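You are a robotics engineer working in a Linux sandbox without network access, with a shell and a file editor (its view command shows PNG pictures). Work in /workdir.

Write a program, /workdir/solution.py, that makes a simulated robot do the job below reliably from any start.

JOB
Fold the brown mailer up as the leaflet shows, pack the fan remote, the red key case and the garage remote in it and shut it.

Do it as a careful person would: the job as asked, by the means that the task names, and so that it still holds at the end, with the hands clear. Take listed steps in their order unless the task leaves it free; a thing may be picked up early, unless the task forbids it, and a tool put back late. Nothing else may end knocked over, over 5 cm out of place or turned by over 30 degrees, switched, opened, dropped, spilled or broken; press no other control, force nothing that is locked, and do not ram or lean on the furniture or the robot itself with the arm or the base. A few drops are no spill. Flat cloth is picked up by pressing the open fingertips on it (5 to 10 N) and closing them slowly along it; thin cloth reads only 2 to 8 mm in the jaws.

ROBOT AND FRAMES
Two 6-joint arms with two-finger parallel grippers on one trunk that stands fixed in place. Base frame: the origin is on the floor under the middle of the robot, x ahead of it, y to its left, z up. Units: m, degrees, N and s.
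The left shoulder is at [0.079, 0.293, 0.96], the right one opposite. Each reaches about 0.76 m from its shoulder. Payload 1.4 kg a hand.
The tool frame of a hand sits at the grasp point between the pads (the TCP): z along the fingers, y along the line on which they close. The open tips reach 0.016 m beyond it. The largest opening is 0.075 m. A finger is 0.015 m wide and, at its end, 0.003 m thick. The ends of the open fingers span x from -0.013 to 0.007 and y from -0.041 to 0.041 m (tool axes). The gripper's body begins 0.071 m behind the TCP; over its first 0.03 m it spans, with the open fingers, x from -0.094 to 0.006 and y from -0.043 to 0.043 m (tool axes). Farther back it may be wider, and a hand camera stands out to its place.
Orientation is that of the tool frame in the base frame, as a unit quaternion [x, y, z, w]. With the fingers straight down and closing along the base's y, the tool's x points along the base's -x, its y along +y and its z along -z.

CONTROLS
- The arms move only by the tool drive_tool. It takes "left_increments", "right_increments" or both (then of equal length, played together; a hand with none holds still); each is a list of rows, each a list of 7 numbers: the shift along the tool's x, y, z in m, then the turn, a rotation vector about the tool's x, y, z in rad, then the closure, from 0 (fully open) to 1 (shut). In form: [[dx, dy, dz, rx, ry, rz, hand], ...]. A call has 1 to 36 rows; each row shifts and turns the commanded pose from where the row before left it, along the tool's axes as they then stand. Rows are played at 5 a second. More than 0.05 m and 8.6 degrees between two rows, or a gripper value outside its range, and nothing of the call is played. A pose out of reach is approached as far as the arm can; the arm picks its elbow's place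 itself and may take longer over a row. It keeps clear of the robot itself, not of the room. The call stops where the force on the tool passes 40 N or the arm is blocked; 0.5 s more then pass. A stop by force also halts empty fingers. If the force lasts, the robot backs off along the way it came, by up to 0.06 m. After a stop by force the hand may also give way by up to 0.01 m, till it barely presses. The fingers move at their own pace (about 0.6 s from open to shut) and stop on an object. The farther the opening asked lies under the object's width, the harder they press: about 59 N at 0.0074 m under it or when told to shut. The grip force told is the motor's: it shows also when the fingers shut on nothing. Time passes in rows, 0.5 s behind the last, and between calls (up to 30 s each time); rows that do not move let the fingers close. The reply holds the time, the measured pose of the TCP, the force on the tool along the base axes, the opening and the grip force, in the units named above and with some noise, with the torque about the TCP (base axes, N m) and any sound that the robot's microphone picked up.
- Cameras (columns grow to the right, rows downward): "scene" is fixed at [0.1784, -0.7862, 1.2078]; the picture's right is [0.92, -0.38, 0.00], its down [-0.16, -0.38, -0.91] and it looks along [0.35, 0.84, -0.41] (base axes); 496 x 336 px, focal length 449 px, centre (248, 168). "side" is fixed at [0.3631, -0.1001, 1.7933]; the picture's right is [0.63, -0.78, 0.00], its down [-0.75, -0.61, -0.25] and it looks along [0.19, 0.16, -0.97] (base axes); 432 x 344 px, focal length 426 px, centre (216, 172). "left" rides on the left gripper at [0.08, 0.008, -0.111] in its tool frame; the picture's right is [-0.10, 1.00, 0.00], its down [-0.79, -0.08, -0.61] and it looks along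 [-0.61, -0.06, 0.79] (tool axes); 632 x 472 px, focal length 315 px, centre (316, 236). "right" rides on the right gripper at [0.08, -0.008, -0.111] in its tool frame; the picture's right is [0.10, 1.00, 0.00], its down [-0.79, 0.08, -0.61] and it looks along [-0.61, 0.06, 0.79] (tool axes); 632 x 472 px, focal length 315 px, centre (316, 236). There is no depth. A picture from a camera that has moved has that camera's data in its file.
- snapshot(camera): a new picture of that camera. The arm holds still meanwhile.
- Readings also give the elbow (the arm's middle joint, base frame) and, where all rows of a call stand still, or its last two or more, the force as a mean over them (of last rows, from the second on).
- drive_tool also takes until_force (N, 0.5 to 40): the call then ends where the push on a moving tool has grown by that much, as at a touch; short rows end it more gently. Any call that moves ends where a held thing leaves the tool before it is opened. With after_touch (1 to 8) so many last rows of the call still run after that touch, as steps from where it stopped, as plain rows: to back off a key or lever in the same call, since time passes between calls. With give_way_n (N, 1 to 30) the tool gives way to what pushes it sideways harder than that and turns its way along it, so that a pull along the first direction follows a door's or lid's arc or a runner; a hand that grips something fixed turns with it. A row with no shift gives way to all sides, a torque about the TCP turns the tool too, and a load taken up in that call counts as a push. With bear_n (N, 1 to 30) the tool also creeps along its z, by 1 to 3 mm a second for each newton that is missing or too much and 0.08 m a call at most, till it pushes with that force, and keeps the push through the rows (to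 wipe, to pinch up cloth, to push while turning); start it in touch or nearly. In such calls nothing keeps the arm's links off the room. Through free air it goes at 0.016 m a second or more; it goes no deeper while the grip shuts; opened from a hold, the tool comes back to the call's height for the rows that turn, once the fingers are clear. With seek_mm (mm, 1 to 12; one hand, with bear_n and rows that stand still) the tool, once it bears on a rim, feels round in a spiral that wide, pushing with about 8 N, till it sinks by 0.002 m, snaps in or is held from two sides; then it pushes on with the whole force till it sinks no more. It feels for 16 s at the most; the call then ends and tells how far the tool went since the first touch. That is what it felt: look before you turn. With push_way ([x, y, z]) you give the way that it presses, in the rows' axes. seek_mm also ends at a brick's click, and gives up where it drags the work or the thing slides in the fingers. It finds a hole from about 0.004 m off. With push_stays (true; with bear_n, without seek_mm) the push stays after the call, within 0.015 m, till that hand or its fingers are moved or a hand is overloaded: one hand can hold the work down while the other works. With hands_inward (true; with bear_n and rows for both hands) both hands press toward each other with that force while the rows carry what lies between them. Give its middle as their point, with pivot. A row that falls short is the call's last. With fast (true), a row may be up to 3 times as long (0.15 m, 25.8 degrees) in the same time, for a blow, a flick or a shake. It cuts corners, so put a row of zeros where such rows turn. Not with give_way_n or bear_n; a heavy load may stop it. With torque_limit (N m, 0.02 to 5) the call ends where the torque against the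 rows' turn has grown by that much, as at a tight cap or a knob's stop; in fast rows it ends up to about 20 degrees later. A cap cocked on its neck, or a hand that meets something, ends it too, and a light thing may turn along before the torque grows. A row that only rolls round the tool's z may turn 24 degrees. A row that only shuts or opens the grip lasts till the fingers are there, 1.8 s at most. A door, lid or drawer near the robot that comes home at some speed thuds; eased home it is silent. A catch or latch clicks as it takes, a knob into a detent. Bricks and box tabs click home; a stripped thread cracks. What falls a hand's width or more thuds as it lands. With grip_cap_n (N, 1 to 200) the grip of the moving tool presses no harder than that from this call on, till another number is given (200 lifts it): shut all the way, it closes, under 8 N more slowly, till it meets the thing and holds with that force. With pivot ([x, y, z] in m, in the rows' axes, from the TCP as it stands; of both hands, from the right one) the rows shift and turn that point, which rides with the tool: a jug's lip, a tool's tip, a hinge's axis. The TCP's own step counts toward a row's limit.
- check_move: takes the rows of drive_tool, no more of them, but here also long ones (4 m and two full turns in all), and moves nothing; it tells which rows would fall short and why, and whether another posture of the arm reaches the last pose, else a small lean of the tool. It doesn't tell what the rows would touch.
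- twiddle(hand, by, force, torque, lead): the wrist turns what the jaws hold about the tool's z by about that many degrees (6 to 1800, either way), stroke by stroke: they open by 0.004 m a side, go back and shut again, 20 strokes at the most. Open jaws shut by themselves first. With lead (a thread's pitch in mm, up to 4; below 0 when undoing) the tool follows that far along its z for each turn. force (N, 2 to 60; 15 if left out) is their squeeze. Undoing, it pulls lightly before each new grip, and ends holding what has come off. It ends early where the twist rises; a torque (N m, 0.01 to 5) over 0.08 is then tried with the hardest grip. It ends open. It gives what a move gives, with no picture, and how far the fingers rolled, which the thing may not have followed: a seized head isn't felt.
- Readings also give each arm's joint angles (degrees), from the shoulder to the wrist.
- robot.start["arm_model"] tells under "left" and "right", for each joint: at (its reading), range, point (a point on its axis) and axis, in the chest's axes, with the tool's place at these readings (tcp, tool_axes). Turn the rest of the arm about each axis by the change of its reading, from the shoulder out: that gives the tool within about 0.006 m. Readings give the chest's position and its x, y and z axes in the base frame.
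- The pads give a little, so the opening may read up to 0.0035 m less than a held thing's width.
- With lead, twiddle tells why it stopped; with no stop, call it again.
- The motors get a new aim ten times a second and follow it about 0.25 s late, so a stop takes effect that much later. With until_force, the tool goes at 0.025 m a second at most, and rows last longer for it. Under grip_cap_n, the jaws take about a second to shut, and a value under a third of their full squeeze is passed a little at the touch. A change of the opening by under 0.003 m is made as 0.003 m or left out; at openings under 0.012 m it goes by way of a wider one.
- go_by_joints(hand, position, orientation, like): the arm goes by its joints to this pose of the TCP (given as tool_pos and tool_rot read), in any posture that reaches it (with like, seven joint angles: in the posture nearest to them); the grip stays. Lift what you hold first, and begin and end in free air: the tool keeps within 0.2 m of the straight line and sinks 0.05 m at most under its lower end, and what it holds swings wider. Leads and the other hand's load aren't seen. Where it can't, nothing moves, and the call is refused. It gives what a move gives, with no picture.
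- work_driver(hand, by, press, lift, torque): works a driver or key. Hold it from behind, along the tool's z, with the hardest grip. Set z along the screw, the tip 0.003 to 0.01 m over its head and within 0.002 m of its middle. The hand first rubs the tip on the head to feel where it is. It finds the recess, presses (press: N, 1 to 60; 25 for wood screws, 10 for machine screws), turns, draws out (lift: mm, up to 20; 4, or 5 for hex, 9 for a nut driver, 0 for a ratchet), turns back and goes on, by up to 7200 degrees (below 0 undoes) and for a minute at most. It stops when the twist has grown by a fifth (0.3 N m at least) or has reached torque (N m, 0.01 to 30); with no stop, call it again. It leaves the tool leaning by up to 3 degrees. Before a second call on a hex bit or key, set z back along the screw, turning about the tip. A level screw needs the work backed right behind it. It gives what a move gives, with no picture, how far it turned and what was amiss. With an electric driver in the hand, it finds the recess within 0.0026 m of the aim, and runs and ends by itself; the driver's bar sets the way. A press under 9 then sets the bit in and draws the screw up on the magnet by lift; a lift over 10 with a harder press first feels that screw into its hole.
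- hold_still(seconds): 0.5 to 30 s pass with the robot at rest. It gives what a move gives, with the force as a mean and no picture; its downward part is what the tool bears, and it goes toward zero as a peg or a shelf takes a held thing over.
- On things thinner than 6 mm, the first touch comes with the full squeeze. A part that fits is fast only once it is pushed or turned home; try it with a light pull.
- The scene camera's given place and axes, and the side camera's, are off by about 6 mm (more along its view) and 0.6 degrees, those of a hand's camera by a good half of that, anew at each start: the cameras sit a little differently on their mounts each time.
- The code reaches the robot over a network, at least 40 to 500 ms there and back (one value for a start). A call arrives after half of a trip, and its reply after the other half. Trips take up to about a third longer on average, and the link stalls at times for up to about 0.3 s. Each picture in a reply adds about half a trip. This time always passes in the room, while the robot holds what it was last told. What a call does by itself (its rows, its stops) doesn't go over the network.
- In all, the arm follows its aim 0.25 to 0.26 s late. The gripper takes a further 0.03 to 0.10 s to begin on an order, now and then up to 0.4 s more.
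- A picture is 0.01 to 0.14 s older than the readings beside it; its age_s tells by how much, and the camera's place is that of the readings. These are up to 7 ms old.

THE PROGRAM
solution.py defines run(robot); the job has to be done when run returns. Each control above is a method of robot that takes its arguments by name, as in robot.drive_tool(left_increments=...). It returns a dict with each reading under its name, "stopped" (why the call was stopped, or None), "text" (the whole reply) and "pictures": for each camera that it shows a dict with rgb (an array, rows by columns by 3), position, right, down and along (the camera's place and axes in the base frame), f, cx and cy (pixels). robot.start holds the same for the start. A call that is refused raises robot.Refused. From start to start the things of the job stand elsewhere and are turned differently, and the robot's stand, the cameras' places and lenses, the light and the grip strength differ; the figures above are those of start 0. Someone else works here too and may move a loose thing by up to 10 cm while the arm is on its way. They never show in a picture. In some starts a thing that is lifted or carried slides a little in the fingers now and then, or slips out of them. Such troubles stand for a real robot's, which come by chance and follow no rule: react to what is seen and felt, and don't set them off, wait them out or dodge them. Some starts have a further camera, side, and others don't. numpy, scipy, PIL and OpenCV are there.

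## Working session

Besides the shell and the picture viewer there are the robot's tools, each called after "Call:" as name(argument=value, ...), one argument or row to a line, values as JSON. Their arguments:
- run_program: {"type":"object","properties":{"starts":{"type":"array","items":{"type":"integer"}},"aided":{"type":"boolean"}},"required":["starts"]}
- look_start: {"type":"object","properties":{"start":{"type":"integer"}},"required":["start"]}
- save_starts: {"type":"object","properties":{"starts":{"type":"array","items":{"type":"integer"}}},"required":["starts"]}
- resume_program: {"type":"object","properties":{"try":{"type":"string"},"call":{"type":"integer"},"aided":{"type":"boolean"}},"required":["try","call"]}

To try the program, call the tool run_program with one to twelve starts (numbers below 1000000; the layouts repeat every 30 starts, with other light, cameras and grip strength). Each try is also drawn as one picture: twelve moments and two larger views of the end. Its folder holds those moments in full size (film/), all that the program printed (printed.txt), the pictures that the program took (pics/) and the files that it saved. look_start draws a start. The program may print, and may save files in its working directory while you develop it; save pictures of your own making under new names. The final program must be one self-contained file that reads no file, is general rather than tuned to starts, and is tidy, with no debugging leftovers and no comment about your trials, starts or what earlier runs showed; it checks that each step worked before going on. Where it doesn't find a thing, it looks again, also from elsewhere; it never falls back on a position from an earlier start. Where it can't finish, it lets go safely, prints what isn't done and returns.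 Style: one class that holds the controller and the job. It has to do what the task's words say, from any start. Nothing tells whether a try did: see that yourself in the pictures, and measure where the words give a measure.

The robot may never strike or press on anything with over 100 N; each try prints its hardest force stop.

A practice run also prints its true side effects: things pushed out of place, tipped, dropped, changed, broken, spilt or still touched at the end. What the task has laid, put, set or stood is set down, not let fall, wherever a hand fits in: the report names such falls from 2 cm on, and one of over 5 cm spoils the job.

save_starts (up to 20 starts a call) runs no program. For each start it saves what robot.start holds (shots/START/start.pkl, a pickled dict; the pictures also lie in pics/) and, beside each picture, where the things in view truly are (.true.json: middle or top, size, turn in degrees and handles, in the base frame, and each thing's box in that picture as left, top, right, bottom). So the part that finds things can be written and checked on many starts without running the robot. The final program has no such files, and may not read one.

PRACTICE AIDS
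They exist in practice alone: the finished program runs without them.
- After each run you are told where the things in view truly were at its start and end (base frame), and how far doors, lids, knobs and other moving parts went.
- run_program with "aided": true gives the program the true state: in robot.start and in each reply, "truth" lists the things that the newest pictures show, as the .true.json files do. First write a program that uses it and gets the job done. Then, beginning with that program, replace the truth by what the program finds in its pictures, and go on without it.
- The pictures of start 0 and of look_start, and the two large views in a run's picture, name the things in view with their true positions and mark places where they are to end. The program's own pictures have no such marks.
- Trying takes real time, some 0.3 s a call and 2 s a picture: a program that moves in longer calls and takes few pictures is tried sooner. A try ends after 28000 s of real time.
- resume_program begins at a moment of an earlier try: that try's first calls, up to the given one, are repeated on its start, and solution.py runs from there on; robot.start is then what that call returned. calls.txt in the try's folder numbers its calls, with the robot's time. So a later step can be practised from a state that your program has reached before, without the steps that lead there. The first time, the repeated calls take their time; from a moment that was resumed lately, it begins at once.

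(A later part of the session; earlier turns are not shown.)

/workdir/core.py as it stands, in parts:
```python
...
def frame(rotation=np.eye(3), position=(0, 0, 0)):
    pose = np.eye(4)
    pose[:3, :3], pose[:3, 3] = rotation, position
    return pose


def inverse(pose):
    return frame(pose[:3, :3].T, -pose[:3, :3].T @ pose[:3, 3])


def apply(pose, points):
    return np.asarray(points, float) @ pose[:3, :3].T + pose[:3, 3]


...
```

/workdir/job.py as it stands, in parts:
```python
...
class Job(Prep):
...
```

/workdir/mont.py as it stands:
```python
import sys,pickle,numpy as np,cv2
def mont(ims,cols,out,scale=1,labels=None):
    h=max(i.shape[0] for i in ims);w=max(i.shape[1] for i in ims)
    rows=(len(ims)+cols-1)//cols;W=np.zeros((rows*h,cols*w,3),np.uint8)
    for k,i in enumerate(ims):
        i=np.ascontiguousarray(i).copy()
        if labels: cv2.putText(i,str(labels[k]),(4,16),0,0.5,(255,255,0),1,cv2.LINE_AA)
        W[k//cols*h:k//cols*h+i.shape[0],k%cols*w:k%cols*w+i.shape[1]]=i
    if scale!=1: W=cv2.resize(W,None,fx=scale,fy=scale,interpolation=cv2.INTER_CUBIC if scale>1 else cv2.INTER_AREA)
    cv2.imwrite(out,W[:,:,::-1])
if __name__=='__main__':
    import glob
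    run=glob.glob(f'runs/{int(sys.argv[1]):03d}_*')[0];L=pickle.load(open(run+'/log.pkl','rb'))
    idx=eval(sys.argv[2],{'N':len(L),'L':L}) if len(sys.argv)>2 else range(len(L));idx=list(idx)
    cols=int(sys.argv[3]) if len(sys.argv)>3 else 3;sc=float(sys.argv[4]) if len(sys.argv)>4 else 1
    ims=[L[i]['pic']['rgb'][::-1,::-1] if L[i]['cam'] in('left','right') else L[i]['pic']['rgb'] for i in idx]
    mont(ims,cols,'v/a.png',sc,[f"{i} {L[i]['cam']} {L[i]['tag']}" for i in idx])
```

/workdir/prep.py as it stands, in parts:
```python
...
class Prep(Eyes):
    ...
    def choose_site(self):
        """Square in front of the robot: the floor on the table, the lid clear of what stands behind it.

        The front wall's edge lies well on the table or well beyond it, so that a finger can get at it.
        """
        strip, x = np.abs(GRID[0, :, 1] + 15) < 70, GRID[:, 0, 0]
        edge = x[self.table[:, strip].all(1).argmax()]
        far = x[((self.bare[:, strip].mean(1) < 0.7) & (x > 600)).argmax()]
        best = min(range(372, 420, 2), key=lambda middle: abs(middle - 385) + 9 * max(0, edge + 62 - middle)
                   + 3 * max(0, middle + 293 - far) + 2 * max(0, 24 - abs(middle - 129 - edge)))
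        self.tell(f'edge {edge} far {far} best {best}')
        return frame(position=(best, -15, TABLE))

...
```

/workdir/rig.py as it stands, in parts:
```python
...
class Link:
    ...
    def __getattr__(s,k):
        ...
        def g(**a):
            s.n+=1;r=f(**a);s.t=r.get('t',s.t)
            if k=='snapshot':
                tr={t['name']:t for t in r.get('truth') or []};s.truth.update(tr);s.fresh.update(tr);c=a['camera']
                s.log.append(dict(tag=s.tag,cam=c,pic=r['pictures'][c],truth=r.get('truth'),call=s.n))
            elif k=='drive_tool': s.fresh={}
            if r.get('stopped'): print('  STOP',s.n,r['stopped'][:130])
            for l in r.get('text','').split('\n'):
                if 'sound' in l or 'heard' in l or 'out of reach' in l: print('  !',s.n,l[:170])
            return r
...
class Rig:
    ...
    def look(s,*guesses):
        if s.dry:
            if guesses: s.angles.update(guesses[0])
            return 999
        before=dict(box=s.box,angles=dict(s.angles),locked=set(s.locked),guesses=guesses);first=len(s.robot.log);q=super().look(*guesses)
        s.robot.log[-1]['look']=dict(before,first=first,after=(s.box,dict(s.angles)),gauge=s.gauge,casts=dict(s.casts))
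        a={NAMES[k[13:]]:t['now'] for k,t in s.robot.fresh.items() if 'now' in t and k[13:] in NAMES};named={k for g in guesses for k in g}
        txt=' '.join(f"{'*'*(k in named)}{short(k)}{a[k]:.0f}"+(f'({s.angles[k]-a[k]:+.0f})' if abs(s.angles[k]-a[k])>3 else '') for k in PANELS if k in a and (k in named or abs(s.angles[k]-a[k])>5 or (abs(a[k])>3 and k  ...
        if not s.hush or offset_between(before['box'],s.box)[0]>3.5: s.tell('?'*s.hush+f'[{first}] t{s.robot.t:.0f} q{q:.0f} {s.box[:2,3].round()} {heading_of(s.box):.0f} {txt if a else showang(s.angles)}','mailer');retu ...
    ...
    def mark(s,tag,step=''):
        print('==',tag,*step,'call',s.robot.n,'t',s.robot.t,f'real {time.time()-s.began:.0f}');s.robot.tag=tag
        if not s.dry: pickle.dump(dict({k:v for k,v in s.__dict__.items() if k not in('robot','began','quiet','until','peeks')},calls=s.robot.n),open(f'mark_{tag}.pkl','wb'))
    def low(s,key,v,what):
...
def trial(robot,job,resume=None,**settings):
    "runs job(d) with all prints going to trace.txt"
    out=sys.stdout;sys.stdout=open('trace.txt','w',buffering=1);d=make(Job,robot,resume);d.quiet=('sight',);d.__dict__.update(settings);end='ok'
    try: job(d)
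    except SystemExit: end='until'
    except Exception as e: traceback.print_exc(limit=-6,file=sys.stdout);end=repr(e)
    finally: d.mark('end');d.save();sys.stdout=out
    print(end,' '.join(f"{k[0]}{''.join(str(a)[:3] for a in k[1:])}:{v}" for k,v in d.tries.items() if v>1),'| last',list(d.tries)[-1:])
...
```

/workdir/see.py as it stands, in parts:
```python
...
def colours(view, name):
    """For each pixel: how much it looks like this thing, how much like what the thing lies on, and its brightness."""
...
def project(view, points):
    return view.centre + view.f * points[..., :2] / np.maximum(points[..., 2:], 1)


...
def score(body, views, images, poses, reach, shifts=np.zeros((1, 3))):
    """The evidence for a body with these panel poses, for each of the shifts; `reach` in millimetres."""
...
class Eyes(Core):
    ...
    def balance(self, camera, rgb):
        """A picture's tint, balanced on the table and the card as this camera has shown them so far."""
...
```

```bash
cd /workdir && python3 - <<'E'
def sub(f,a,b):
    s=open(f).read();assert s.count(a)==1,(f,a,s.count(a));open(f,'w').write(s.replace(a,b))
sub('rig.py',"pic=r['pictures'][c],truth","pic={k:v for k,v in r['pictures'][c].items() if k!='rgb'},truth")
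sub('rig.py',"gauge=s.gauge,casts=dict(s.casts))","gauge=s.gauge)")
sub('rig.py',"('robot','began','quiet','until','peeks')},calls","('robot','began','quiet','until','peeks')},reading={k:v for k,v in s.reading.items() if k!='pictures'},calls")
sub('prep.py',"range(372, 420, 2), key=lambda middle: abs(middle - 385)","range(378, 428, 2), key=lambda middle: abs(middle - 394)")
E
cat > logs.py <<'E'
import pickle,glob,cv2,os
class Pic(dict):
    def __missing__(s,k): return cv2.imread(s['file'])[:,:,::-1].copy()
def folder(run): return sorted(glob.glob(f'/workdir/runs/{run}*' if '_' not in run else '/workdir/runs/'+run.replace('_','_start')))[0]
def load(run):
    "run: '075_3' = try 75, start 3"
    f=folder(run);L=pickle.load(open(f+'/log.pkl','rb'));F=sorted(glob.glob(f+'/pics/*.png'),key=lambda p:int(os.path.basename(p).split('_')[0]))
    for e,p in zip(L,F[-len(L):]): e['pic']=Pic(e['pic'],file=p);assert p.endswith(e['cam']+'.png'),(p,e['cam'])
    return L
E
cat > zoom.py <<'E'
"zoom.py 075_3 '[idx]' cols half_mm '[dx,dy,dz]' ; half 0 = whole pictures"
import sys,cv2,numpy as np
from mont import mont
from logs import load
L=load(sys.argv[1]);idx=list(eval(sys.argv[2],{'N':len(L)}));cols=int(sys.argv[3]);half=float(sys.argv[4])/1000 if len(sys.argv)>4 else 0.15
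off=np.array(eval(sys.argv[5]))/1000 if len(sys.argv)>5 else np.array([0,0,0.05]);ims=[]
for i in idx:
    p=L[i]['pic'];c=[t['centre'] for e in L[:i+1] for t in e['truth'] or [] if t['name']=='brown mailer']
    if half==0: im=cv2.resize(p['rgb'],(440,330),interpolation=cv2.INTER_AREA)
    else:
        X=np.array([*c[-1][:2],0.74])+off-np.array(p['position']);d=X@p['along'];u=np.array([X@p['right'],X@p['down']])/d*p['f']+[p['cx'],p['cy']];r=half/d*p['f']
        k=400/(2*r);im=cv2.warpAffine(p['rgb'],np.array([[k,0,200-k*u[0]],[0,k,165-k*u[1]]]),(400,330),flags=cv2.INTER_CUBIC)
    if L[i]['cam'] in('left','right'): im=im[::-1,::-1]
    ims.append((255*(im/255.)**0.7).astype(np.uint8))
mont(ims,cols,'v/a.png',1,[f"{i} {L[i]['cam']}" for i in idx])
E
cat > solution.py <<'E'
import sys; sys.path.insert(0,'/workdir')
from rig import *
def run(robot): trial(robot,whole)
E
```

```text
(no output)
```

Call:
run_program(
  starts=[3,0,14,23,7,18],
  aided=true,
)

```text
start 3: the program ran to its end; ended at 240 s after 174 calls; force stops 1, the hardest at 40 N; side effects: parcel is still touched; picture: runs/075_start3/film.png
truly, at the start (base frame, m): brown mailer middle [0.422, -0.046, 0.741], turned -88.0 degrees; fan remote middle [0.529, 0.18, 0.748], turned -78.0 degrees; brown mailer inside top [0.426, -0.046, 0.743], turned -88.0 degrees; red key case middle [0.342, -0.4, 0.748], turned 69.0 degrees; garage remote middle [0.316, 0.246, 0.748], turned 164.0 degrees; brown mailer right front ear middle [0.337, -0.165, 0.741], turned to -0.0 degrees (shut 90.0, open 0.0); brown mailer front wall middle [0.332, -0.049, 0.741], turned to 0.0 degrees (shut 90.0, open 0.0); brown mailer left front ear middle [0.328, 0.067, 0.741], turned to -0.0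 degrees (shut 90.0, open 0.0); brown mailer right outer wall middle [0.427, -0.171, 0.741], turned to -0.0 degrees (shut 90.0, open 0.0); brown mailer right wall top middle [0.428, -0.206, 0.741], turned to 0.0 degrees (shut 90.0, open 0.0); brown mailer left wall top middle [0.416, 0.114, 0.741], turned to 0.0 degrees (shut 90.0, open 0.0); brown mailer left outer wall middle [0.417, 0.079, 0.741], turned to -0.0 degrees (shut 90.0, open 0.0); brown mailer left inner wall middle [0.415, 0.148, 0.741], turned to 0.0 degrees (shut 90.0, open 0.0); brown mailer right inner wall middle [0.429, -0.24, 0.741], turned to 0.0 degrees (shut 90.0, open 0.0); brown mailer right back ear middle [0.515, -0.159, 0.741], turned to 0.0 degrees (shut 90.0, open 0.0); brown mailer back wall middle [0.513, -0.042, 0.741], turned to -0.0 degrees (shut 90.0, open 0.0)
truly, at the end (base frame, m): brown mailer middle [0.409, -0.019, 0.741], turned -94.0 degrees; fan remote middle [0.472, 0.294, 0.748], turned -120.0 degrees; brown mailer inside top [0.413, -0.019, 0.743], turned -94.0 degrees; red key case middle [0.342, -0.4, 0.748], turned 69.0 degrees; garage remote middle [0.316, 0.246, 0.748], turned 164.0 degrees; brown mailer left front ear middle [0.329, 0.104, 0.742], turned to 0.0 degrees (shut 90.0, open 0.0); brown mailer front wall middle [0.319, -0.012, 0.742], turned to 0.2 degrees (shut 90.0, open 0.0); brown mailer left outer wall middle [0.418, 0.106, 0.742], turned to 0.0 degrees (shut 90.0, open 0.0); brown mailer left wall top middle [0.421, 0.14, 0.742], turned to 0.1 degrees (shut 90.0, open 0.0); brown mailer right lid wing middle [0.572, -0.137, 0.786], turned to 0.0 degrees (shut 90.0, open 0.0); brown mailer right back ear middle [0.487, -0.141, 0.752], turned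 to -1.5 degrees (shut 90.0, open 0.0); brown mailer left inner wall middle [0.423, 0.175, 0.742], turned to -0.0 degrees (shut 90.0, open 0.0); brown mailer left back ear middle [0.504, 0.09, 0.753], turned to 0.0 degrees (shut 90.0, open 0.0); brown mailer back wall middle [0.497, -0.026, 0.753], turned to 21.5 degrees (shut 90.0, open 0.0); brown mailer right inner wall middle [0.395, -0.213, 0.742], turned to -0.0 degrees (shut 90.0, open 0.0); brown mailer right wall top middle [0.397, -0.178, 0.742], turned to 0.3 degrees (shut 90.0, open 0.0)
truly, parts that move: brown mailer right front ear turns from 90 (shut) to 0 (open) degrees: -0 at the start, -0 to 0.3 on the way, 0.3 at the end; brown mailer front wall turns from 90 (shut) to 0 (open) degrees: 0 at the start, 0 to 0.2 on the way, 0.2 at the end; brown mailer left front ear turns from 90 (shut) to 0 (open) degrees: -0 at the start, -0 to -0 on the way, 0 at the end; brown mailer right outer wall turns from 90 (shut) to 0 (open) degrees: -0 at the start, -0 to 0.3 on the way, 0 at the end; brown mailer right wall top turns from 90 (shut) to 0 (open) degrees: 0 at the start, 0 to 0.3 on the way, 0.3 at the end; brown mailer left wall top turns from 90 (shut) to 0 (open) degrees: 0 at the start, 0 to 0.1 on the way, 0.1 at the end; brown mailer left outer wall turns from 90 (shut) to 0 (open) degrees: -0 at the start, -0 to 0.1 on the way, 0 at the end; brown mailer left inner wall turns from 90 (shut) to 0 (open) degrees: 0 at the start, 0 to 0 on the way, -0 at the end
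RuntimeError('raise_back did not succeed') lift_back:2 raise_back:7 | last [('raise_back',)]

start 0: the program ran to its end; ended at 245 s after 194 calls; force stops 0; side effects: parcel is still touched; picture: runs/075_start0/film.png
truly, at the start (base frame, m): brown mailer middle [0.464, 0.022, 0.741], turned -70.0 degrees; fan remote middle [0.676, 0.229, 0.748], turned -110.0 degrees; brown mailer inside top [0.467, 0.024, 0.743], turned -70.0 degrees; red key case middle [0.539, -0.32, 0.748], turned 126.0 degrees; garage remote middle [0.455, 0.303, 0.748], turned 173.0 degrees; brown mailer left wall top middle [0.41, 0.173, 0.741], turned to 0.0 degrees (shut 90.0, open 0.0); brown mailer left inner wall middle [0.398, 0.205, 0.741], turned to 0.0 degrees (shut 90.0, open 0.0); brown mailer left front ear middle [0.34, 0.101, 0.741], turned to -0.0 degrees (shut 90.0, open 0.0); brown mailer left outer wall middle [0.421, 0.14, 0.741], turned to -0.0 degrees (shut 90.0, open 0.0); brown mailer left back ear middle [0.508, 0.162, 0.741], turned to 0.0 degrees (shut 90.0, open 0.0); brown mailer front wall middle [0.379, -0.008, 0.741], turned to 0.0 degrees (shut 90.0, open 0.0); brown mailer back wall middle [0.549, 0.053, 0.741], turned to -0.0 degrees (shut 90.0, open 0.0); brown mailer right front ear middle [0.419, -0.117, 0.741], turned to -0.0 degrees (shut 90.0, open 0.0); brown mailer left lid wing middle [0.597, 0.183, 0.741], turned to 0.0 degrees (shut 90.0, open 0.0); brown mailer lid middle [0.633, 0.083, 0.741], turned to -0.0 degrees (shut 90.0, open 0.0); brown mailer right outer wall middle [0.506, -0.095, 0.741], turned to -0.0 degrees (shut 90.0, open 0.0)
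truly, at the end (base frame, m): brown mailer middle [0.393, -0.015, 0.742], turned -90.0 degrees; fan remote middle [0.676, 0.229, 0.748], turned -110.0 degrees; brown mailer inside top [0.397, -0.015, 0.743], turned -90.0 degrees; red key case middle [0.539, -0.32, 0.748], turned 126.0 degrees; garage remote middle [0.482, 0.301, 0.748], turned -90.0 degrees; brown mailer front wall middle [0.303, -0.015, 0.741], turned to -0.1 degrees (shut 90.0, open 0.0); brown mailer left front ear middle [0.305, 0.102, 0.741], turned to -0.0 degrees (shut 90.0, open 0.0); brown mailer left outer wall middle [0.394, 0.11, 0.742], turned to 0.0 degrees (shut 90.0, open 0.0); brown mailer left wall top middle [0.394, 0.144, 0.742], turned to 0.1 degrees (shut 90.0, open 0.0); brown mailer right lid wing middle [0.564, -0.122, 0.785], turned to -0.0 degrees (shut 90.0, open 0.0); brown mailer right back ear middle [0.478, -0.132, 0.754], turned to 3.4 degrees (shut 90.0, open 0.0); brown mailer back wall middle [0.481, -0.016, 0.753], turned to 21.2 degrees (shut 90.0, open 0.0); brown mailer left back ear middle [0.481, 0.1, 0.752], turned to 0.0 degrees (shut 90.0, open 0.0); brown mailer left inner wall middle [0.394, 0.179, 0.742], turned to -0.0 degrees (shut 90.0, open 0.0); brown mailer right front ear middle [0.303, -0.131, 0.741], turned to -0.0 degrees (shut 90.0, open 0.0); brown mailer right inner wall middle [0.391, -0.21, 0.742], turned to -0.0 degrees (shut 90.0, open 0.0)
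truly, parts that move: brown mailer left wall top turns from 90 (shut) to 0 (open) degrees: 0 at the start, 0 to 0.1 on the way, 0.1 at the end; brown mailer left inner wall turns from 90 (shut) to 0 (open) degrees: 0 at the start, 0 to 0 on the way, -0 at the end; brown mailer left front ear turns from 90 (shut) to 0 (open) degrees: -0 at the start, -0 to -0 on the way, -0 at the end; brown mailer left outer wall turns from 90 (shut) to 0 (open) degrees: -0 at the start, -0 to 0.1 on the way, 0 at the end; brown mailer left back ear turns from 90 (shut) to 0 (open) degrees: 0 at the start, 0 to 0 on the way, 0 at the end; brown mailer front wall turns from 90 (shut) to 0 (open) degrees: 0 at the start, -0.1 to 0 on the way, -0.1 at the end; brown mailer back wall turns from 90 (shut) to 0 (open) degrees: -0 at the start, -0 to 55.1 on the way, 21.2 at the end; brown mailer right front ear turns from 90 (shut) to 0 (open) degrees: -0 at the start, -0 to -0 on the way, -0 at the end
RuntimeError('raise_back did not succeed') lift_back:3 raise_back:7 | last [('raise_back',)]

start 14: the program ran to its end; ended at 332 s after 234 calls; force stops 0; side effects: parcel is still touched; picture: runs/075_start14/film.png
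truly, at the start (base frame, m): brown mailer middle [0.38, -0.143, 0.741], turned -89.0 degrees; fan remote middle [0.62, 0.139, 0.748], turned 170.0 degrees; brown mailer inside top [0.384, -0.143, 0.743], turned -89.0 degrees; red key case middle [0.61, -0.476, 0.748], turned 44.0 degrees; garage remote middle [0.467, 0.147, 0.748], turned 128.0 degrees; brown mailer right front ear middle [0.293, -0.261, 0.741], turned to -0.0 degrees (shut 90.0, open 0.0); brown mailer front wall middle [0.29, -0.145, 0.741], turned to -0.0 degrees (shut 90.0, open 0.0); brown mailer right outer wall middle [0.382, -0.268, 0.741], turned to -0.0 degrees (shut 90.0, open 0.0); brown mailer right wall top middle [0.383, -0.303, 0.741], turned to 0.0 degrees (shut 90.0, open 0.0); brown mailer right inner wall middle [0.383, -0.337, 0.741], turned to 0.0 degrees (shut 90.0, open 0.0); brown mailer right back ear middle [0.471, -0.258, 0.741], turned to 0.0 degrees (shut 90.0, open 0.0); brown mailer back wall middle [0.471, -0.142, 0.741], turned to -0.0 degrees (shut 90.0, open 0.0); brown mailer left front ear middle [0.289, -0.029, 0.741], turned to -0.0 degrees (shut 90.0, open 0.0); brown mailer left outer wall middle [0.378, -0.018, 0.741], turned to -0.0 degrees (shut 90.0, open 0.0); brown mailer left back ear middle [0.467, -0.026, 0.741], turned to 0.0 degrees (shut 90.0, open 0.0); brown mailer left wall top middle [0.378, 0.017, 0.741], turned to 0.0 degrees (shut 90.0, open 0.0)
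truly, at the end (base frame, m): brown mailer middle [0.39, -0.027, 0.741], turned -90.0 degrees; fan remote middle [0.487, 0.24, 0.748], turned -128.0 degrees; brown mailer inside top [0.394, -0.027, 0.743], turned -90.0 degrees; red key case middle [0.61, -0.476, 0.748], turned 44.0 degrees; garage remote middle [0.545, 0.161, 0.748], turned 103.0 degrees; brown mailer front wall middle [0.3, -0.026, 0.742], turned to 0.1 degrees (shut 90.0, open 0.0); brown mailer left front ear middle [0.301, 0.09, 0.742], turned to 0.1 degrees (shut 90.0, open 0.0); brown mailer left outer wall middle [0.39, 0.098, 0.742], turned to 0.0 degrees (shut 90.0, open 0.0); brown mailer left wall top middle [0.391, 0.133, 0.742], turned to 0.1 degrees (shut 90.0, open 0.0); brown mailer right lid wing middle [0.563, -0.132, 0.781], turned to -0.0 degrees (shut 90.0, open 0.0); brown mailer right back ear middle [0.477, -0.143, 0.753], turned to 4.1 degrees (shut 90.0, open 0.0); brown mailer back wall middle [0.479, -0.027, 0.752], turned to 19.4 degrees (shut 90.0, open 0.0); brown mailer left back ear middle [0.478, 0.089, 0.752], turned to 0.0 degrees (shut 90.0, open 0.0); brown mailer left inner wall middle [0.391, 0.168, 0.742], turned to -0.0 degrees (shut 90.0, open 0.0); brown mailer right front ear middle [0.301, -0.142, 0.742], turned to 0.9 degrees (shut 90.0, open 0.0); brown mailer right inner wall middle [0.39, -0.221, 0.742], turned to -0.0 degrees (shut 90.0, open 0.0)
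truly, parts that move: brown mailer right front ear turns from 90 (shut) to 0 (open) degrees: -0 at the start, -0 to 0.9 on the way, 0.9 at the end; brown mailer front wall turns from 90 (shut) to 0 (open) degrees: -0 at the start, -0 to 0.1 on the way, 0.1 at the end; brown mailer right outer wall turns from 90 (shut) to 0 (open) degrees: -0 at the start, -0 to 0.2 on the way, 0 at the end; brown mailer right wall top turns from 90 (shut) to 0 (open) degrees: 0 at the start, 0 to 0.3 on the way, 0.3 at the end; brown mailer right inner wall turns from 90 (shut) to 0 (open) degrees: 0 at the start, 0 to 0 on the way, -0 at the end; brown mailer right back ear turns from 90 (shut) to 0 (open) degrees: 0 at the start, 0 to 15.1 on the way, 4.1 at the end; brown mailer back wall turns from 90 (shut) to 0 (open) degrees: -0 at the start, -0 to 51.1 on the way, 19.4 at the end; brown mailer left front ear turns from 90 (shut) to 0 (open) degrees: -0 at the start, -0 to 0.1 on the way, 0.1 at the end
RuntimeError('raise_back did not succeed') drag:2 lift_back:3 raise_back:7 | last [('raise_back',)]

start 23: the program ran to its end; ended at 97 s after 113 calls; force stops 0; side effects: none; picture: runs/075_start23/film.png
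truly, at the start (base frame, m): brown mailer middle [0.328, -0.022, 0.741], turned -85.0 degrees; fan remote middle [0.474, 0.376, 0.748], turned -97.0 degrees; brown mailer inside top [0.332, -0.021, 0.743], turned -85.0 degrees; red key case middle [0.285, -0.339, 0.748], turned -145.0 degrees; garage remote middle [0.281, 0.281, 0.748], turned 52.0 degrees; brown mailer front wall middle [0.238, -0.03, 0.741], turned to 0.0 degrees (shut 90.0, open 0.0); brown mailer left inner wall middle [0.311, 0.172, 0.741], turned to 0.0 degrees (shut 90.0, open 0.0); brown mailer right front ear middle [0.249, -0.145, 0.741], turned to -0.0 degrees (shut 90.0, open 0.0); brown mailer left wall top middle [0.314, 0.138, 0.741], turned to 0.0 degrees (shut 90.0, open 0.0); brown mailer right outer wall middle [0.339, -0.146, 0.741], turned to -0.0 degrees (shut 90.0, open 0.0); brown mailer left outer wall middle [0.317, 0.103, 0.741], turned to -0.0 degrees (shut 90.0, open 0.0); brown mailer right wall top middle [0.342, -0.181, 0.741], turned to 0.0 degrees (shut 90.0, open 0.0); brown mailer left back ear middle [0.406, 0.102, 0.741], turned to 0.0 degrees (shut 90.0, open 0.0); brown mailer left front ear middle [0.229, 0.086, 0.741], turned to -0.0 degrees (shut 90.0, open 0.0); brown mailer right inner wall middle [0.345, -0.215, 0.741], turned to 0.0 degrees (shut 90.0, open 0.0); brown mailer back wall middle [0.418, -0.014, 0.741], turned to -0.0 degrees (shut 90.0, open 0.0)
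truly, at the end (base frame, m): brown mailer middle [0.328, -0.022, 0.741], turned -85.0 degrees; fan remote middle [0.474, 0.376, 0.748], turned -97.0 degrees; brown mailer inside top [0.332, -0.021, 0.743], turned -85.0 degrees; red key case middle [0.285, -0.339, 0.748], turned -145.0 degrees; garage remote middle [0.281, 0.281, 0.748], turned 52.0 degrees; brown mailer right inner wall middle [0.345, -0.215, 0.741], turned to 0.0 degrees (shut 90.0, open 0.0); brown mailer left inner wall middle [0.311, 0.172, 0.741], turned to 0.0 degrees (shut 90.0, open 0.0); brown mailer right wall top middle [0.342, -0.181, 0.741], turned to 0.0 degrees (shut 90.0, open 0.0); brown mailer left wall top middle [0.314, 0.138, 0.741], turned to 0.0 degrees (shut 90.0, open 0.0); brown mailer right outer wall middle [0.339, -0.146, 0.741], turned to -0.0 degrees (shut 90.0, open 0.0); brown mailer right front ear middle [0.249, -0.145, 0.741], turned to -0.0 degrees (shut 90.0, open 0.0); brown mailer left outer wall middle [0.317, 0.103, 0.741], turned to -0.0 degrees (shut 90.0, open 0.0); brown mailer left back ear middle [0.406, 0.102, 0.741], turned to 0.0 degrees (shut 90.0, open 0.0); brown mailer right back ear middle [0.427, -0.13, 0.741], turned to 0.0 degrees (shut 90.0, open 0.0); brown mailer left front ear middle [0.229, 0.086, 0.741], turned to -0.0 degrees (shut 90.0, open 0.0); brown mailer left lid wing middle [0.498, 0.099, 0.741], turned to 0.0 degrees (shut 90.0, open 0.0)
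truly, parts that move: brown mailer front wall turns from 90 (shut) to 0 (open) degrees: 0 at the start, 0 to 0 on the way, 0 at the end; brown mailer left inner wall turns from 90 (shut) to 0 (open) degrees: 0 at the start, 0 to 0 on the way, 0 at the end; brown mailer right front ear turns from 90 (shut) to 0 (open) degrees: -0 at the start, -0 to -0 on the way, -0 at the end; brown mailer left wall top turns from 90 (shut) to 0 (open) degrees: 0 at the start, 0 to 0 on the way, 0 at the end; brown mailer right outer wall turns from 90 (shut) to 0 (open) degrees: -0 at the start, -0 to -0 on the way, -0 at the end; brown mailer left outer wall turns from 90 (shut) to 0 (open) degrees: -0 at the start, -0 to -0 on the way, -0 at the end; brown mailer right wall top turns from 90 (shut) to 0 (open) degrees: 0 at the start, 0 to 0 on the way, 0 at the end; brown mailer left back ear turns from 90 (shut) to 0 (open) degrees: 0 at the start, 0 to 0 on the way, 0 at the end
RuntimeError('put_aside did not succeed') put_asidefan:7 | last [('put_aside', 'fan remote')]

start 7: the program ran to its end; ended at 249 s after 154 calls; force stops 0; side effects: parcel is still touched; picture: runs/075_start7/film.png
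truly, at the start (base frame, m): brown mailer middle [0.413, -0.053, 0.741], turned -113.0 degrees; fan remote middle [0.343, 0.319, 0.748], turned -64.0 degrees; brown mailer inside top [0.417, -0.055, 0.743], turned -113.0 degrees; red key case middle [0.393, -0.352, 0.748], turned -20.0 degrees; garage remote middle [0.304, 0.2, 0.748], turned -180.0 degrees; brown mailer right wall top middle [0.351, -0.2, 0.741], turned to 0.0 degrees (shut 90.0, open 0.0); brown mailer right outer wall middle [0.365, -0.168, 0.741], turned to -0.0 degrees (shut 90.0, open 0.0); brown mailer right inner wall middle [0.338, -0.232, 0.741], turned to 0.0 degrees (shut 90.0, open 0.0); brown mailer left front ear middle [0.376, 0.089, 0.741], turned to -0.0 degrees (shut 90.0, open 0.0); brown mailer right front ear middle [0.286, -0.125, 0.741], turned to -0.0 degrees (shut 90.0, open 0.0); brown mailer right back ear middle [0.45, -0.195, 0.741], turned to 0.0 degrees (shut 90.0, open 0.0); brown mailer front wall middle [0.33, -0.018, 0.741], turned to 0.0 degrees (shut 90.0, open 0.0); brown mailer left outer wall middle [0.462, 0.062, 0.741], turned to -0.0 degrees (shut 90.0, open 0.0); brown mailer left wall top middle [0.476, 0.094, 0.741], turned to 0.0 degrees (shut 90.0, open 0.0); brown mailer left inner wall middle [0.489, 0.126, 0.741], turned to 0.0 degrees (shut 90.0, open 0.0); brown mailer back wall middle [0.497, -0.088, 0.741], turned to -0.0 degrees (shut 90.0, open 0.0)
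truly, at the end (base frame, m): brown mailer middle [0.399, -0.021, 0.741], turned -90.0 degrees; fan remote middle [0.343, 0.319, 0.748], turned -64.0 degrees; brown mailer inside top [0.403, -0.021, 0.743], turned -90.0 degrees; red key case middle [0.393, -0.352, 0.748], turned -20.0 degrees; garage remote middle [0.304, 0.2, 0.748], turned -180.0 degrees; brown mailer left front ear middle [0.31, 0.095, 0.742], turned to 0.0 degrees (shut 90.0, open 0.0); brown mailer front wall middle [0.309, -0.021, 0.742], turned to 0.1 degrees (shut 90.0, open 0.0); brown mailer left outer wall middle [0.399, 0.104, 0.742], turned to 0.1 degrees (shut 90.0, open 0.0); brown mailer left wall top middle [0.399, 0.139, 0.742], turned to 0.1 degrees (shut 90.0, open 0.0); brown mailer right lid wing middle [0.573, -0.126, 0.781], turned to 0.0 degrees (shut 90.0, open 0.0); brown mailer right back ear middle [0.487, -0.137, 0.752], turned to 0.1 degrees (shut 90.0, open 0.0); brown mailer left inner wall middle [0.399, 0.173, 0.742], turned to -0.0 degrees (shut 90.0, open 0.0); brown mailer left back ear middle [0.486, 0.096, 0.751], turned to 0.0 degrees (shut 90.0, open 0.0); brown mailer back wall middle [0.488, -0.021, 0.752], turned to 19.3 degrees (shut 90.0, open 0.0); brown mailer right inner wall middle [0.4, -0.215, 0.742], turned to -0.0 degrees (shut 90.0, open 0.0); brown mailer right front ear middle [0.31, -0.137, 0.742], turned to 0.5 degrees (shut 90.0, open 0.0)
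truly, parts that move: brown mailer right wall top turns from 90 (shut) to 0 (open) degrees: 0 at the start, 0 to 0.3 on the way, 0.2 at the end; brown mailer right outer wall turns from 90 (shut) to 0 (open) degrees: -0 at the start, -0 to 0.1 on the way, -0 at the end; brown mailer right inner wall turns from 90 (shut) to 0 (open) degrees: 0 at the start, 0 to 0 on the way, -0 at the end; brown mailer left front ear turns from 90 (shut) to 0 (open) degrees: -0 at the start, -0 to -0 on the way, 0 at the end; brown mailer right front ear turns from 90 (shut) to 0 (open) degrees: -0 at the start, -0 to 0.5 on the way, 0.5 at the end; brown mailer right back ear turns from 90 (shut) to 0 (open) degrees: 0 at the start, -0.2 to 8.8 on the way, 0.1 at the end; brown mailer front wall turns from 90 (shut) to 0 (open) degrees: 0 at the start, 0 to 0.2 on the way, 0.1 at the end; brown mailer left outer wall turns from 90 (shut) to 0 (open) degrees: -0 at the start, -0 to 0.1 on the way, 0.1 at the end
RuntimeError('raise_back did not succeed') drag:2 lift_back:2 raise_back:7 | last [('raise_back',)]

start 18: the program ran to its end; ended at 332 s after 246 calls; force stops 1, the hardest at 40 N; side effects: parcel is still touched; picture: runs/075_start18/film.png
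truly, at the start (base frame, m): brown mailer middle [0.484, -0.052, 0.741], turned 164.0 degrees; fan remote middle [0.429, 0.13, 0.748], turned -70.0 degrees; brown mailer inside top [0.483, -0.056, 0.743], turned 164.0 degrees; red key case middle [0.538, -0.474, 0.748], turned 14.0 degrees; garage remote middle [0.623, 0.151, 0.748], turned 59.0 degrees; brown mailer right front ear middle [0.398, 0.066, 0.741], turned to -0.0 degrees (shut 90.0, open 0.0); brown mailer right inner wall middle [0.298, 0.003, 0.741], turned to -0.0 degrees (shut 90.0, open 0.0); brown mailer right wall top middle [0.331, -0.007, 0.741], turned to -0.0 degrees (shut 90.0, open 0.0); brown mailer right lid wing middle [0.332, -0.195, 0.741], turned to 0.0 degrees (shut 90.0, open 0.0); brown mailer right outer wall middle [0.364, -0.017, 0.741], turned to -0.0 degrees (shut 90.0, open 0.0); brown mailer lid middle [0.433, -0.224, 0.741], turned to -0.0 degrees (shut 90.0, open 0.0); brown mailer tuck flap middle [0.409, -0.306, 0.741], turned to -0.0 degrees (shut 90.0, open 0.0); brown mailer right back ear middle [0.347, -0.105, 0.741], turned to 0.0 degrees (shut 90.0, open 0.0); brown mailer back wall middle [0.458, -0.139, 0.741], turned to -0.0 degrees (shut 90.0, open 0.0); brown mailer front wall middle [0.51, 0.034, 0.741], turned to 0.0 degrees (shut 90.0, open 0.0); brown mailer left lid wing middle [0.534, -0.255, 0.741], turned to 0.0 degrees (shut 90.0, open 0.0)
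truly, at the end (base frame, m): brown mailer middle [0.392, -0.016, 0.741], turned -91.0 degrees; fan remote middle [0.488, 0.248, 0.748], turned -96.0 degrees; brown mailer inside top [0.396, -0.016, 0.743], turned -91.0 degrees; red key case middle [0.538, -0.474, 0.748], turned 14.0 degrees; garage remote middle [0.623, 0.151, 0.748], turned 59.0 degrees; brown mailer front wall middle [0.302, -0.015, 0.742], turned to 0.1 degrees (shut 90.0, open 0.0); brown mailer left front ear middle [0.304, 0.101, 0.742], turned to 0.1 degrees (shut 90.0, open 0.0); brown mailer left outer wall middle [0.393, 0.109, 0.742], turned to 0.1 degrees (shut 90.0, open 0.0); brown mailer right lid wing middle [0.564, -0.124, 0.783], turned to 0.1 degrees (shut 90.0, open 0.0); brown mailer left wall top middle [0.394, 0.143, 0.742], turned to 0.1 degrees (shut 90.0, open 0.0); brown mailer right back ear middle [0.477, -0.134, 0.753], turned to 3.5 degrees (shut 90.0, open 0.0); brown mailer back wall middle [0.481, -0.017, 0.752], turned to 20.1 degrees (shut 90.0, open 0.0); brown mailer left back ear middle [0.48, 0.099, 0.752], turned to 0.1 degrees (shut 90.0, open 0.0); brown mailer left inner wall middle [0.394, 0.178, 0.742], turned to -0.0 degrees (shut 90.0, open 0.0); brown mailer right front ear middle [0.301, -0.132, 0.742], turned to 0.1 degrees (shut 90.0, open 0.0); brown mailer right outer wall middle [0.39, -0.141, 0.742], turned to 0.0 degrees (shut 90.0, open 0.0)
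truly, parts that move: brown mailer right front ear turns from 90 (shut) to 0 (open) degrees: -0 at the start, -0 to 0.1 on the way, 0.1 at the end; brown mailer right inner wall turns from 90 (shut) to 0 (open) degrees: -0 at the start, -0 to -0 on the way, -0 at the end; brown mailer right wall top turns from 90 (shut) to 0 (open) degrees: -0 at the start, -0 to 0.3 on the way, 0.3 at the end; brown mailer right lid wing turns from 90 (shut) to 0 (open) degrees: 0 at the start, 0 to 0.1 on the way, 0.1 at the end; brown mailer right outer wall turns from 90 (shut) to 0 (open) degrees: -0 at the start, -0 to -0 on the way, 0 at the end; brown mailer lid turns from 90 (shut) to 0 (open) degrees: -0 at the start, -1.5 to 0.4 on the way, -0.6 at the end; brown mailer tuck flap turns from 90 (shut) to 0 (open) degrees: -0 at the start, -0.1 to -0 on the way, -0 at the end; brown mailer right back ear turns from 90 (shut) to 0 (open) degrees: 0 at the start, -0.4 to 11.3 on the way, 3.5 at the end
RuntimeError('raise_back did not succeed') drag:5 lift_back:3 raise_back:7 | last [('raise_back',)]
```

```bash
cd /workdir; sed -n '/== 0[1-9]/,$p' runs/075_start3/trace.txt | cut -c1-210 | head -34; echo; sed -n '/raise_back/,$p' runs/075_start0/trace.txt | cut -c1-210 | head -8; echo;  grep -v "WARN" runs/075_start23/trace.txt | cut -c1-200 | head -22
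```

```text
== 01 drag call 37 t 41.1 real 58
  48 [30] t61 q612 [410. -20.] -2  | err [-0.1  0.6] -0.2
== 02 lift_back call 48 t 60.6 real 83
  60 . [38] pinch w 57.7 inside -0.2 -> 54.8: BW37 d[0. 0.] 0 tilt 0
  68 [39] t95 q500 [411. -19.] -3  | err [0.2 0.4] -0.5
== 03 lift_back call 68 t 95.2 real 129
  83 . [47] pinch w 54.8 inside 1.2 -> 53.6: BW54 RBE-7 d[-2.  2.] -2 tilt 0
  91 [48] t130 q558 [408. -16.] -5  | err [ 0.5 -0. ] 0.0
== 04 put_aside fan remote call 91 t 130.3 real 170
  91 aside fan remote left [531.2 177.7] 11 -> [480. 290.] -31
  96 hover fan remote 80 1.4 1.4 | err [ 0.  -1.7] 0.4
  112 [56] t160 q568 [407. -16.] -5  | err [-0.1 -0.3] 0.2
  115 locate fan remote [475.2 291.1] 63 | err [ 0.5 -0.9] -0.5
== 05 raise_back call 115 t 159.8 real 201
  ! 122 left hand out of reach, approached as far as the arm can: row 10 (row 10: the arm would meet the robot's body; short by 0.01 m and 2.0 degrees)
raise_back: a pose was out of reach
  ! 123 left hand out of reach, approached as far as the arm can: row 4 (row 4: the arm would meet the robot's body; short by 0.014 m and 0.0 degrees)
  ! 125 left hand out of reach, approached as far as the arm can: row 1 (row 1: the arm would meet the robot's body; short by 0.024 m and 0.0 degrees)
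  128 [66] t180 q270 [407. -16.] -5 BW22 | err [0.1 0.4] -0.0
== 06 raise_back call 128 t 180.1 real 219
  ! 130 left hand out of reach, approached as far as the arm can: row 1 (row 1: the arm would meet the robot's body; short by 0.026 m and 1.0 degrees)
raise_back: a pose was out of reach
  STOP 131 stopped in row 1 (left hand): the force on the tool passed its limit at 40 N (the readings are from after the stop); the commanded
  137 [69] t191 q557 [408. -15.] -5  | err [-0.3  0.2] -0.1
== 07 raise_back call 137 t 191.3 real 234
  ! 144 left hand out of reach, approached as far as the arm can: row 9 (row 9: the arm would meet the robot's body; short by 0.006 m and 1.0 degrees)
raise_back: a pose was out of reach
  ! 145 left hand out of reach, approached as far as the arm can: row 4 (row 4: the arm would meet the robot's body; short by 0.015 m and 0.0 degrees)
  ! 147 left hand out of reach, approached as far as the arm can: row 1 (row 1: the arm would meet the robot's body; short by 0.025 m and 0.0 degrees)
  150 [76] t210 q292 [411. -19.] -5 BW22 | err [-0.6  0.3] 0.4
== 08 raise_back call 150 t 210.0 real 252
  ! 152 left hand out of reach, approached as far as the arm can: row 1 (row 1: the arm would meet the robot's body; short by 0.025 m and 1.0 degrees)
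raise_back: a pose was out of reach
  ! 153 left hand out of reach, approached as far as the arm can: row 4 (row 4: the arm would meet the robot's body; short by 0.015 m and 0.0 degrees)

== 06 raise_back call 141 t 187.8 real 238
  ! 148 left hand out of reach, approached as far as the arm can: row 9 (row 9: the arm would meet the robot's body; short by 0.013 m and 3.0 degrees)
raise_back: a pose was out of reach
  ! 149 left hand out of reach, approached as far as the arm can: row 4 (row 4: the arm would meet the robot's body; short by 0.015 m and 0.0 degrees)
  ! 151 left hand out of reach, approached as far as the arm can: row 1 (row 1: the arm would meet the robot's body; short by 0.049 m and 1.0 degrees)
  154 [74] t205 q181 [390. -13.] -1 BW21 RBE4(-5) | err [-0.3 -0.3] 0.4
== 07 raise_back call 154 t 204.7 real 253
  ! 156 left hand out of reach, approached as far as the arm can: row 1 (row 1: the arm would meet the robot's body; short by 0.023 m and 1.0 degrees)

  32 misfit {1: np.float64(0.5356410688286656), -1: np.float64(1.3635186047733256)}
  37 seek red key case [ 280.1 -342. ] 56
  37 seek fan remote [708.9 161.2] 25
  42 seek fan remote [706.4  48.6] 24
  47 seek fan remote [707.3  40.5] 51
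  47 seek garage remote [277.2 280.2] 79
  47 edge 200.0 far 700.0 best 394
  47 box | err [0. 0.] 0.0
  47 red key case | err [-0.5 -1.6] -0.9
  47 fan remote | err [ 235.6 -333.6] -82.4
  47 garage remote | err [-1.2  0.5] 0.4
== 01 put_aside fan remote call 47 t 45.7 real 69
put_aside: there is no way to move the fan remote
  54 [34] t55 q402 [325. -24.] 5  | err [ 0.4 -0.4] 0.0
  58 locate fan remote [706.8  37.2] 46 | err [ 235.2 -336.9] -85.0
== 02 put_aside fan remote call 58 t 55.4 real 82
put_aside: there is no way to move the fan remote
  65 [42] t63 q382 [325. -24.] 5  | err [ 0.2 -0.5] 0.0
  69 locate fan remote [706.3  37.1] 47 | err [ 234.6 -337. ] -84.1
== 03 put_aside fan remote call 69 t 63.4 real 93
put_aside: there is no way to move the fan remote
  76 [50] t71 q393 [325. -24.] 5  | err [ 0.7 -0.2] 0.0
```

```bash
cd /workdir && cat > t_item.py <<'E'
from rig import *
from mont import mont
from logs import load,folder
run=sys.argv[1];idx=eval(sys.argv[2]);name=sys.argv[3]
L=load(run);st=pickle.load(open(folder(run)+'/mark_end.pkl','rb'))
d=Job.__new__(Job);d.__dict__.update(st);ims=[]
t=[t for e in L[:max(idx)+1] for t in e['truth'] if t['name']==name][-1];P=d.gauge@frame(rz(t['yaw']+90),[*1000*np.array(t['centre'][:2]),TABLE])
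if len(sys.argv)>4: P=eval(sys.argv[4])
for i in idx:
    e=L[i];p=e['pic'];v=View(e['pose'],p['f'],np.array([p['cx'],p['cy']])-0.5,d.balance(e['cam'],p['rgb']),None)
    im=colours(v,name);X=apply(inverse(v.pose),P[:3,3]+[0,0,10]);u=project(v,X);k=160/(170*v.f/X[2]);M=np.array([[k,0,80-k*u[0]],[0,k,80-k*u[1]]])
    print(i,e['cam'],score(SHAPES[name],[v],[im],P[None],3).round(),score(SHAPES[name],[v],[im],P[None],7).round(),end=' | ')
    ims.append(np.vstack([cv2.warpAffine(p['rgb'],M,(160,160)),cv2.warpAffine((np.dstack([im[...,0],im[...,1],0*im[...,0]])*255).astype(np.uint8),M,(160,160))]))
mont(ims,12,'v/a.png',1,idx)
E
python3 t_item.py 075_23 "range(22,34)" "fan remote"; cp v/a.png v/b.png; python3 t_item.py 075_23 "range(22,34)" "fan remote" "frame(rz(-90),(707,40,740))"; python3 -c "
import cv2,numpy as np;cv2.imwrite('v/a.png',np.vstack([cv2.imread('v/b.png'),cv2.imread('v/a.png')]))"
```

```text
22 scene [-16.] [21.] | 23 right [0.] [0.] | 24 left [22.] [28.] | 25 side [-22.] [-16.] | 26 scene [-18.] [20.] | 27 right [0.] [0.] | 28 left [5.] [20.] | 29 side [0.] [4.] | 30 scene [-16.] [21.] | 31 right [1.] [15.] | 32 left [34.] [39.] | 33 side [26.] [25.] | 22 scene [10.] [20.] | 23 right [0.] [0.] | 24 left [0.] [0.] | 25 side [7.] [16.] | 26 scene [9.] [19.] | 27 right [-12.] [15.] | 28 left [3.] [16.] | 29 side [6.] [15.] | 30 scene [14.] [18.] | 31 right [-1.] [8.] | 32 left [12.] [21.] | 33 side [8.] [17.] | 
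```

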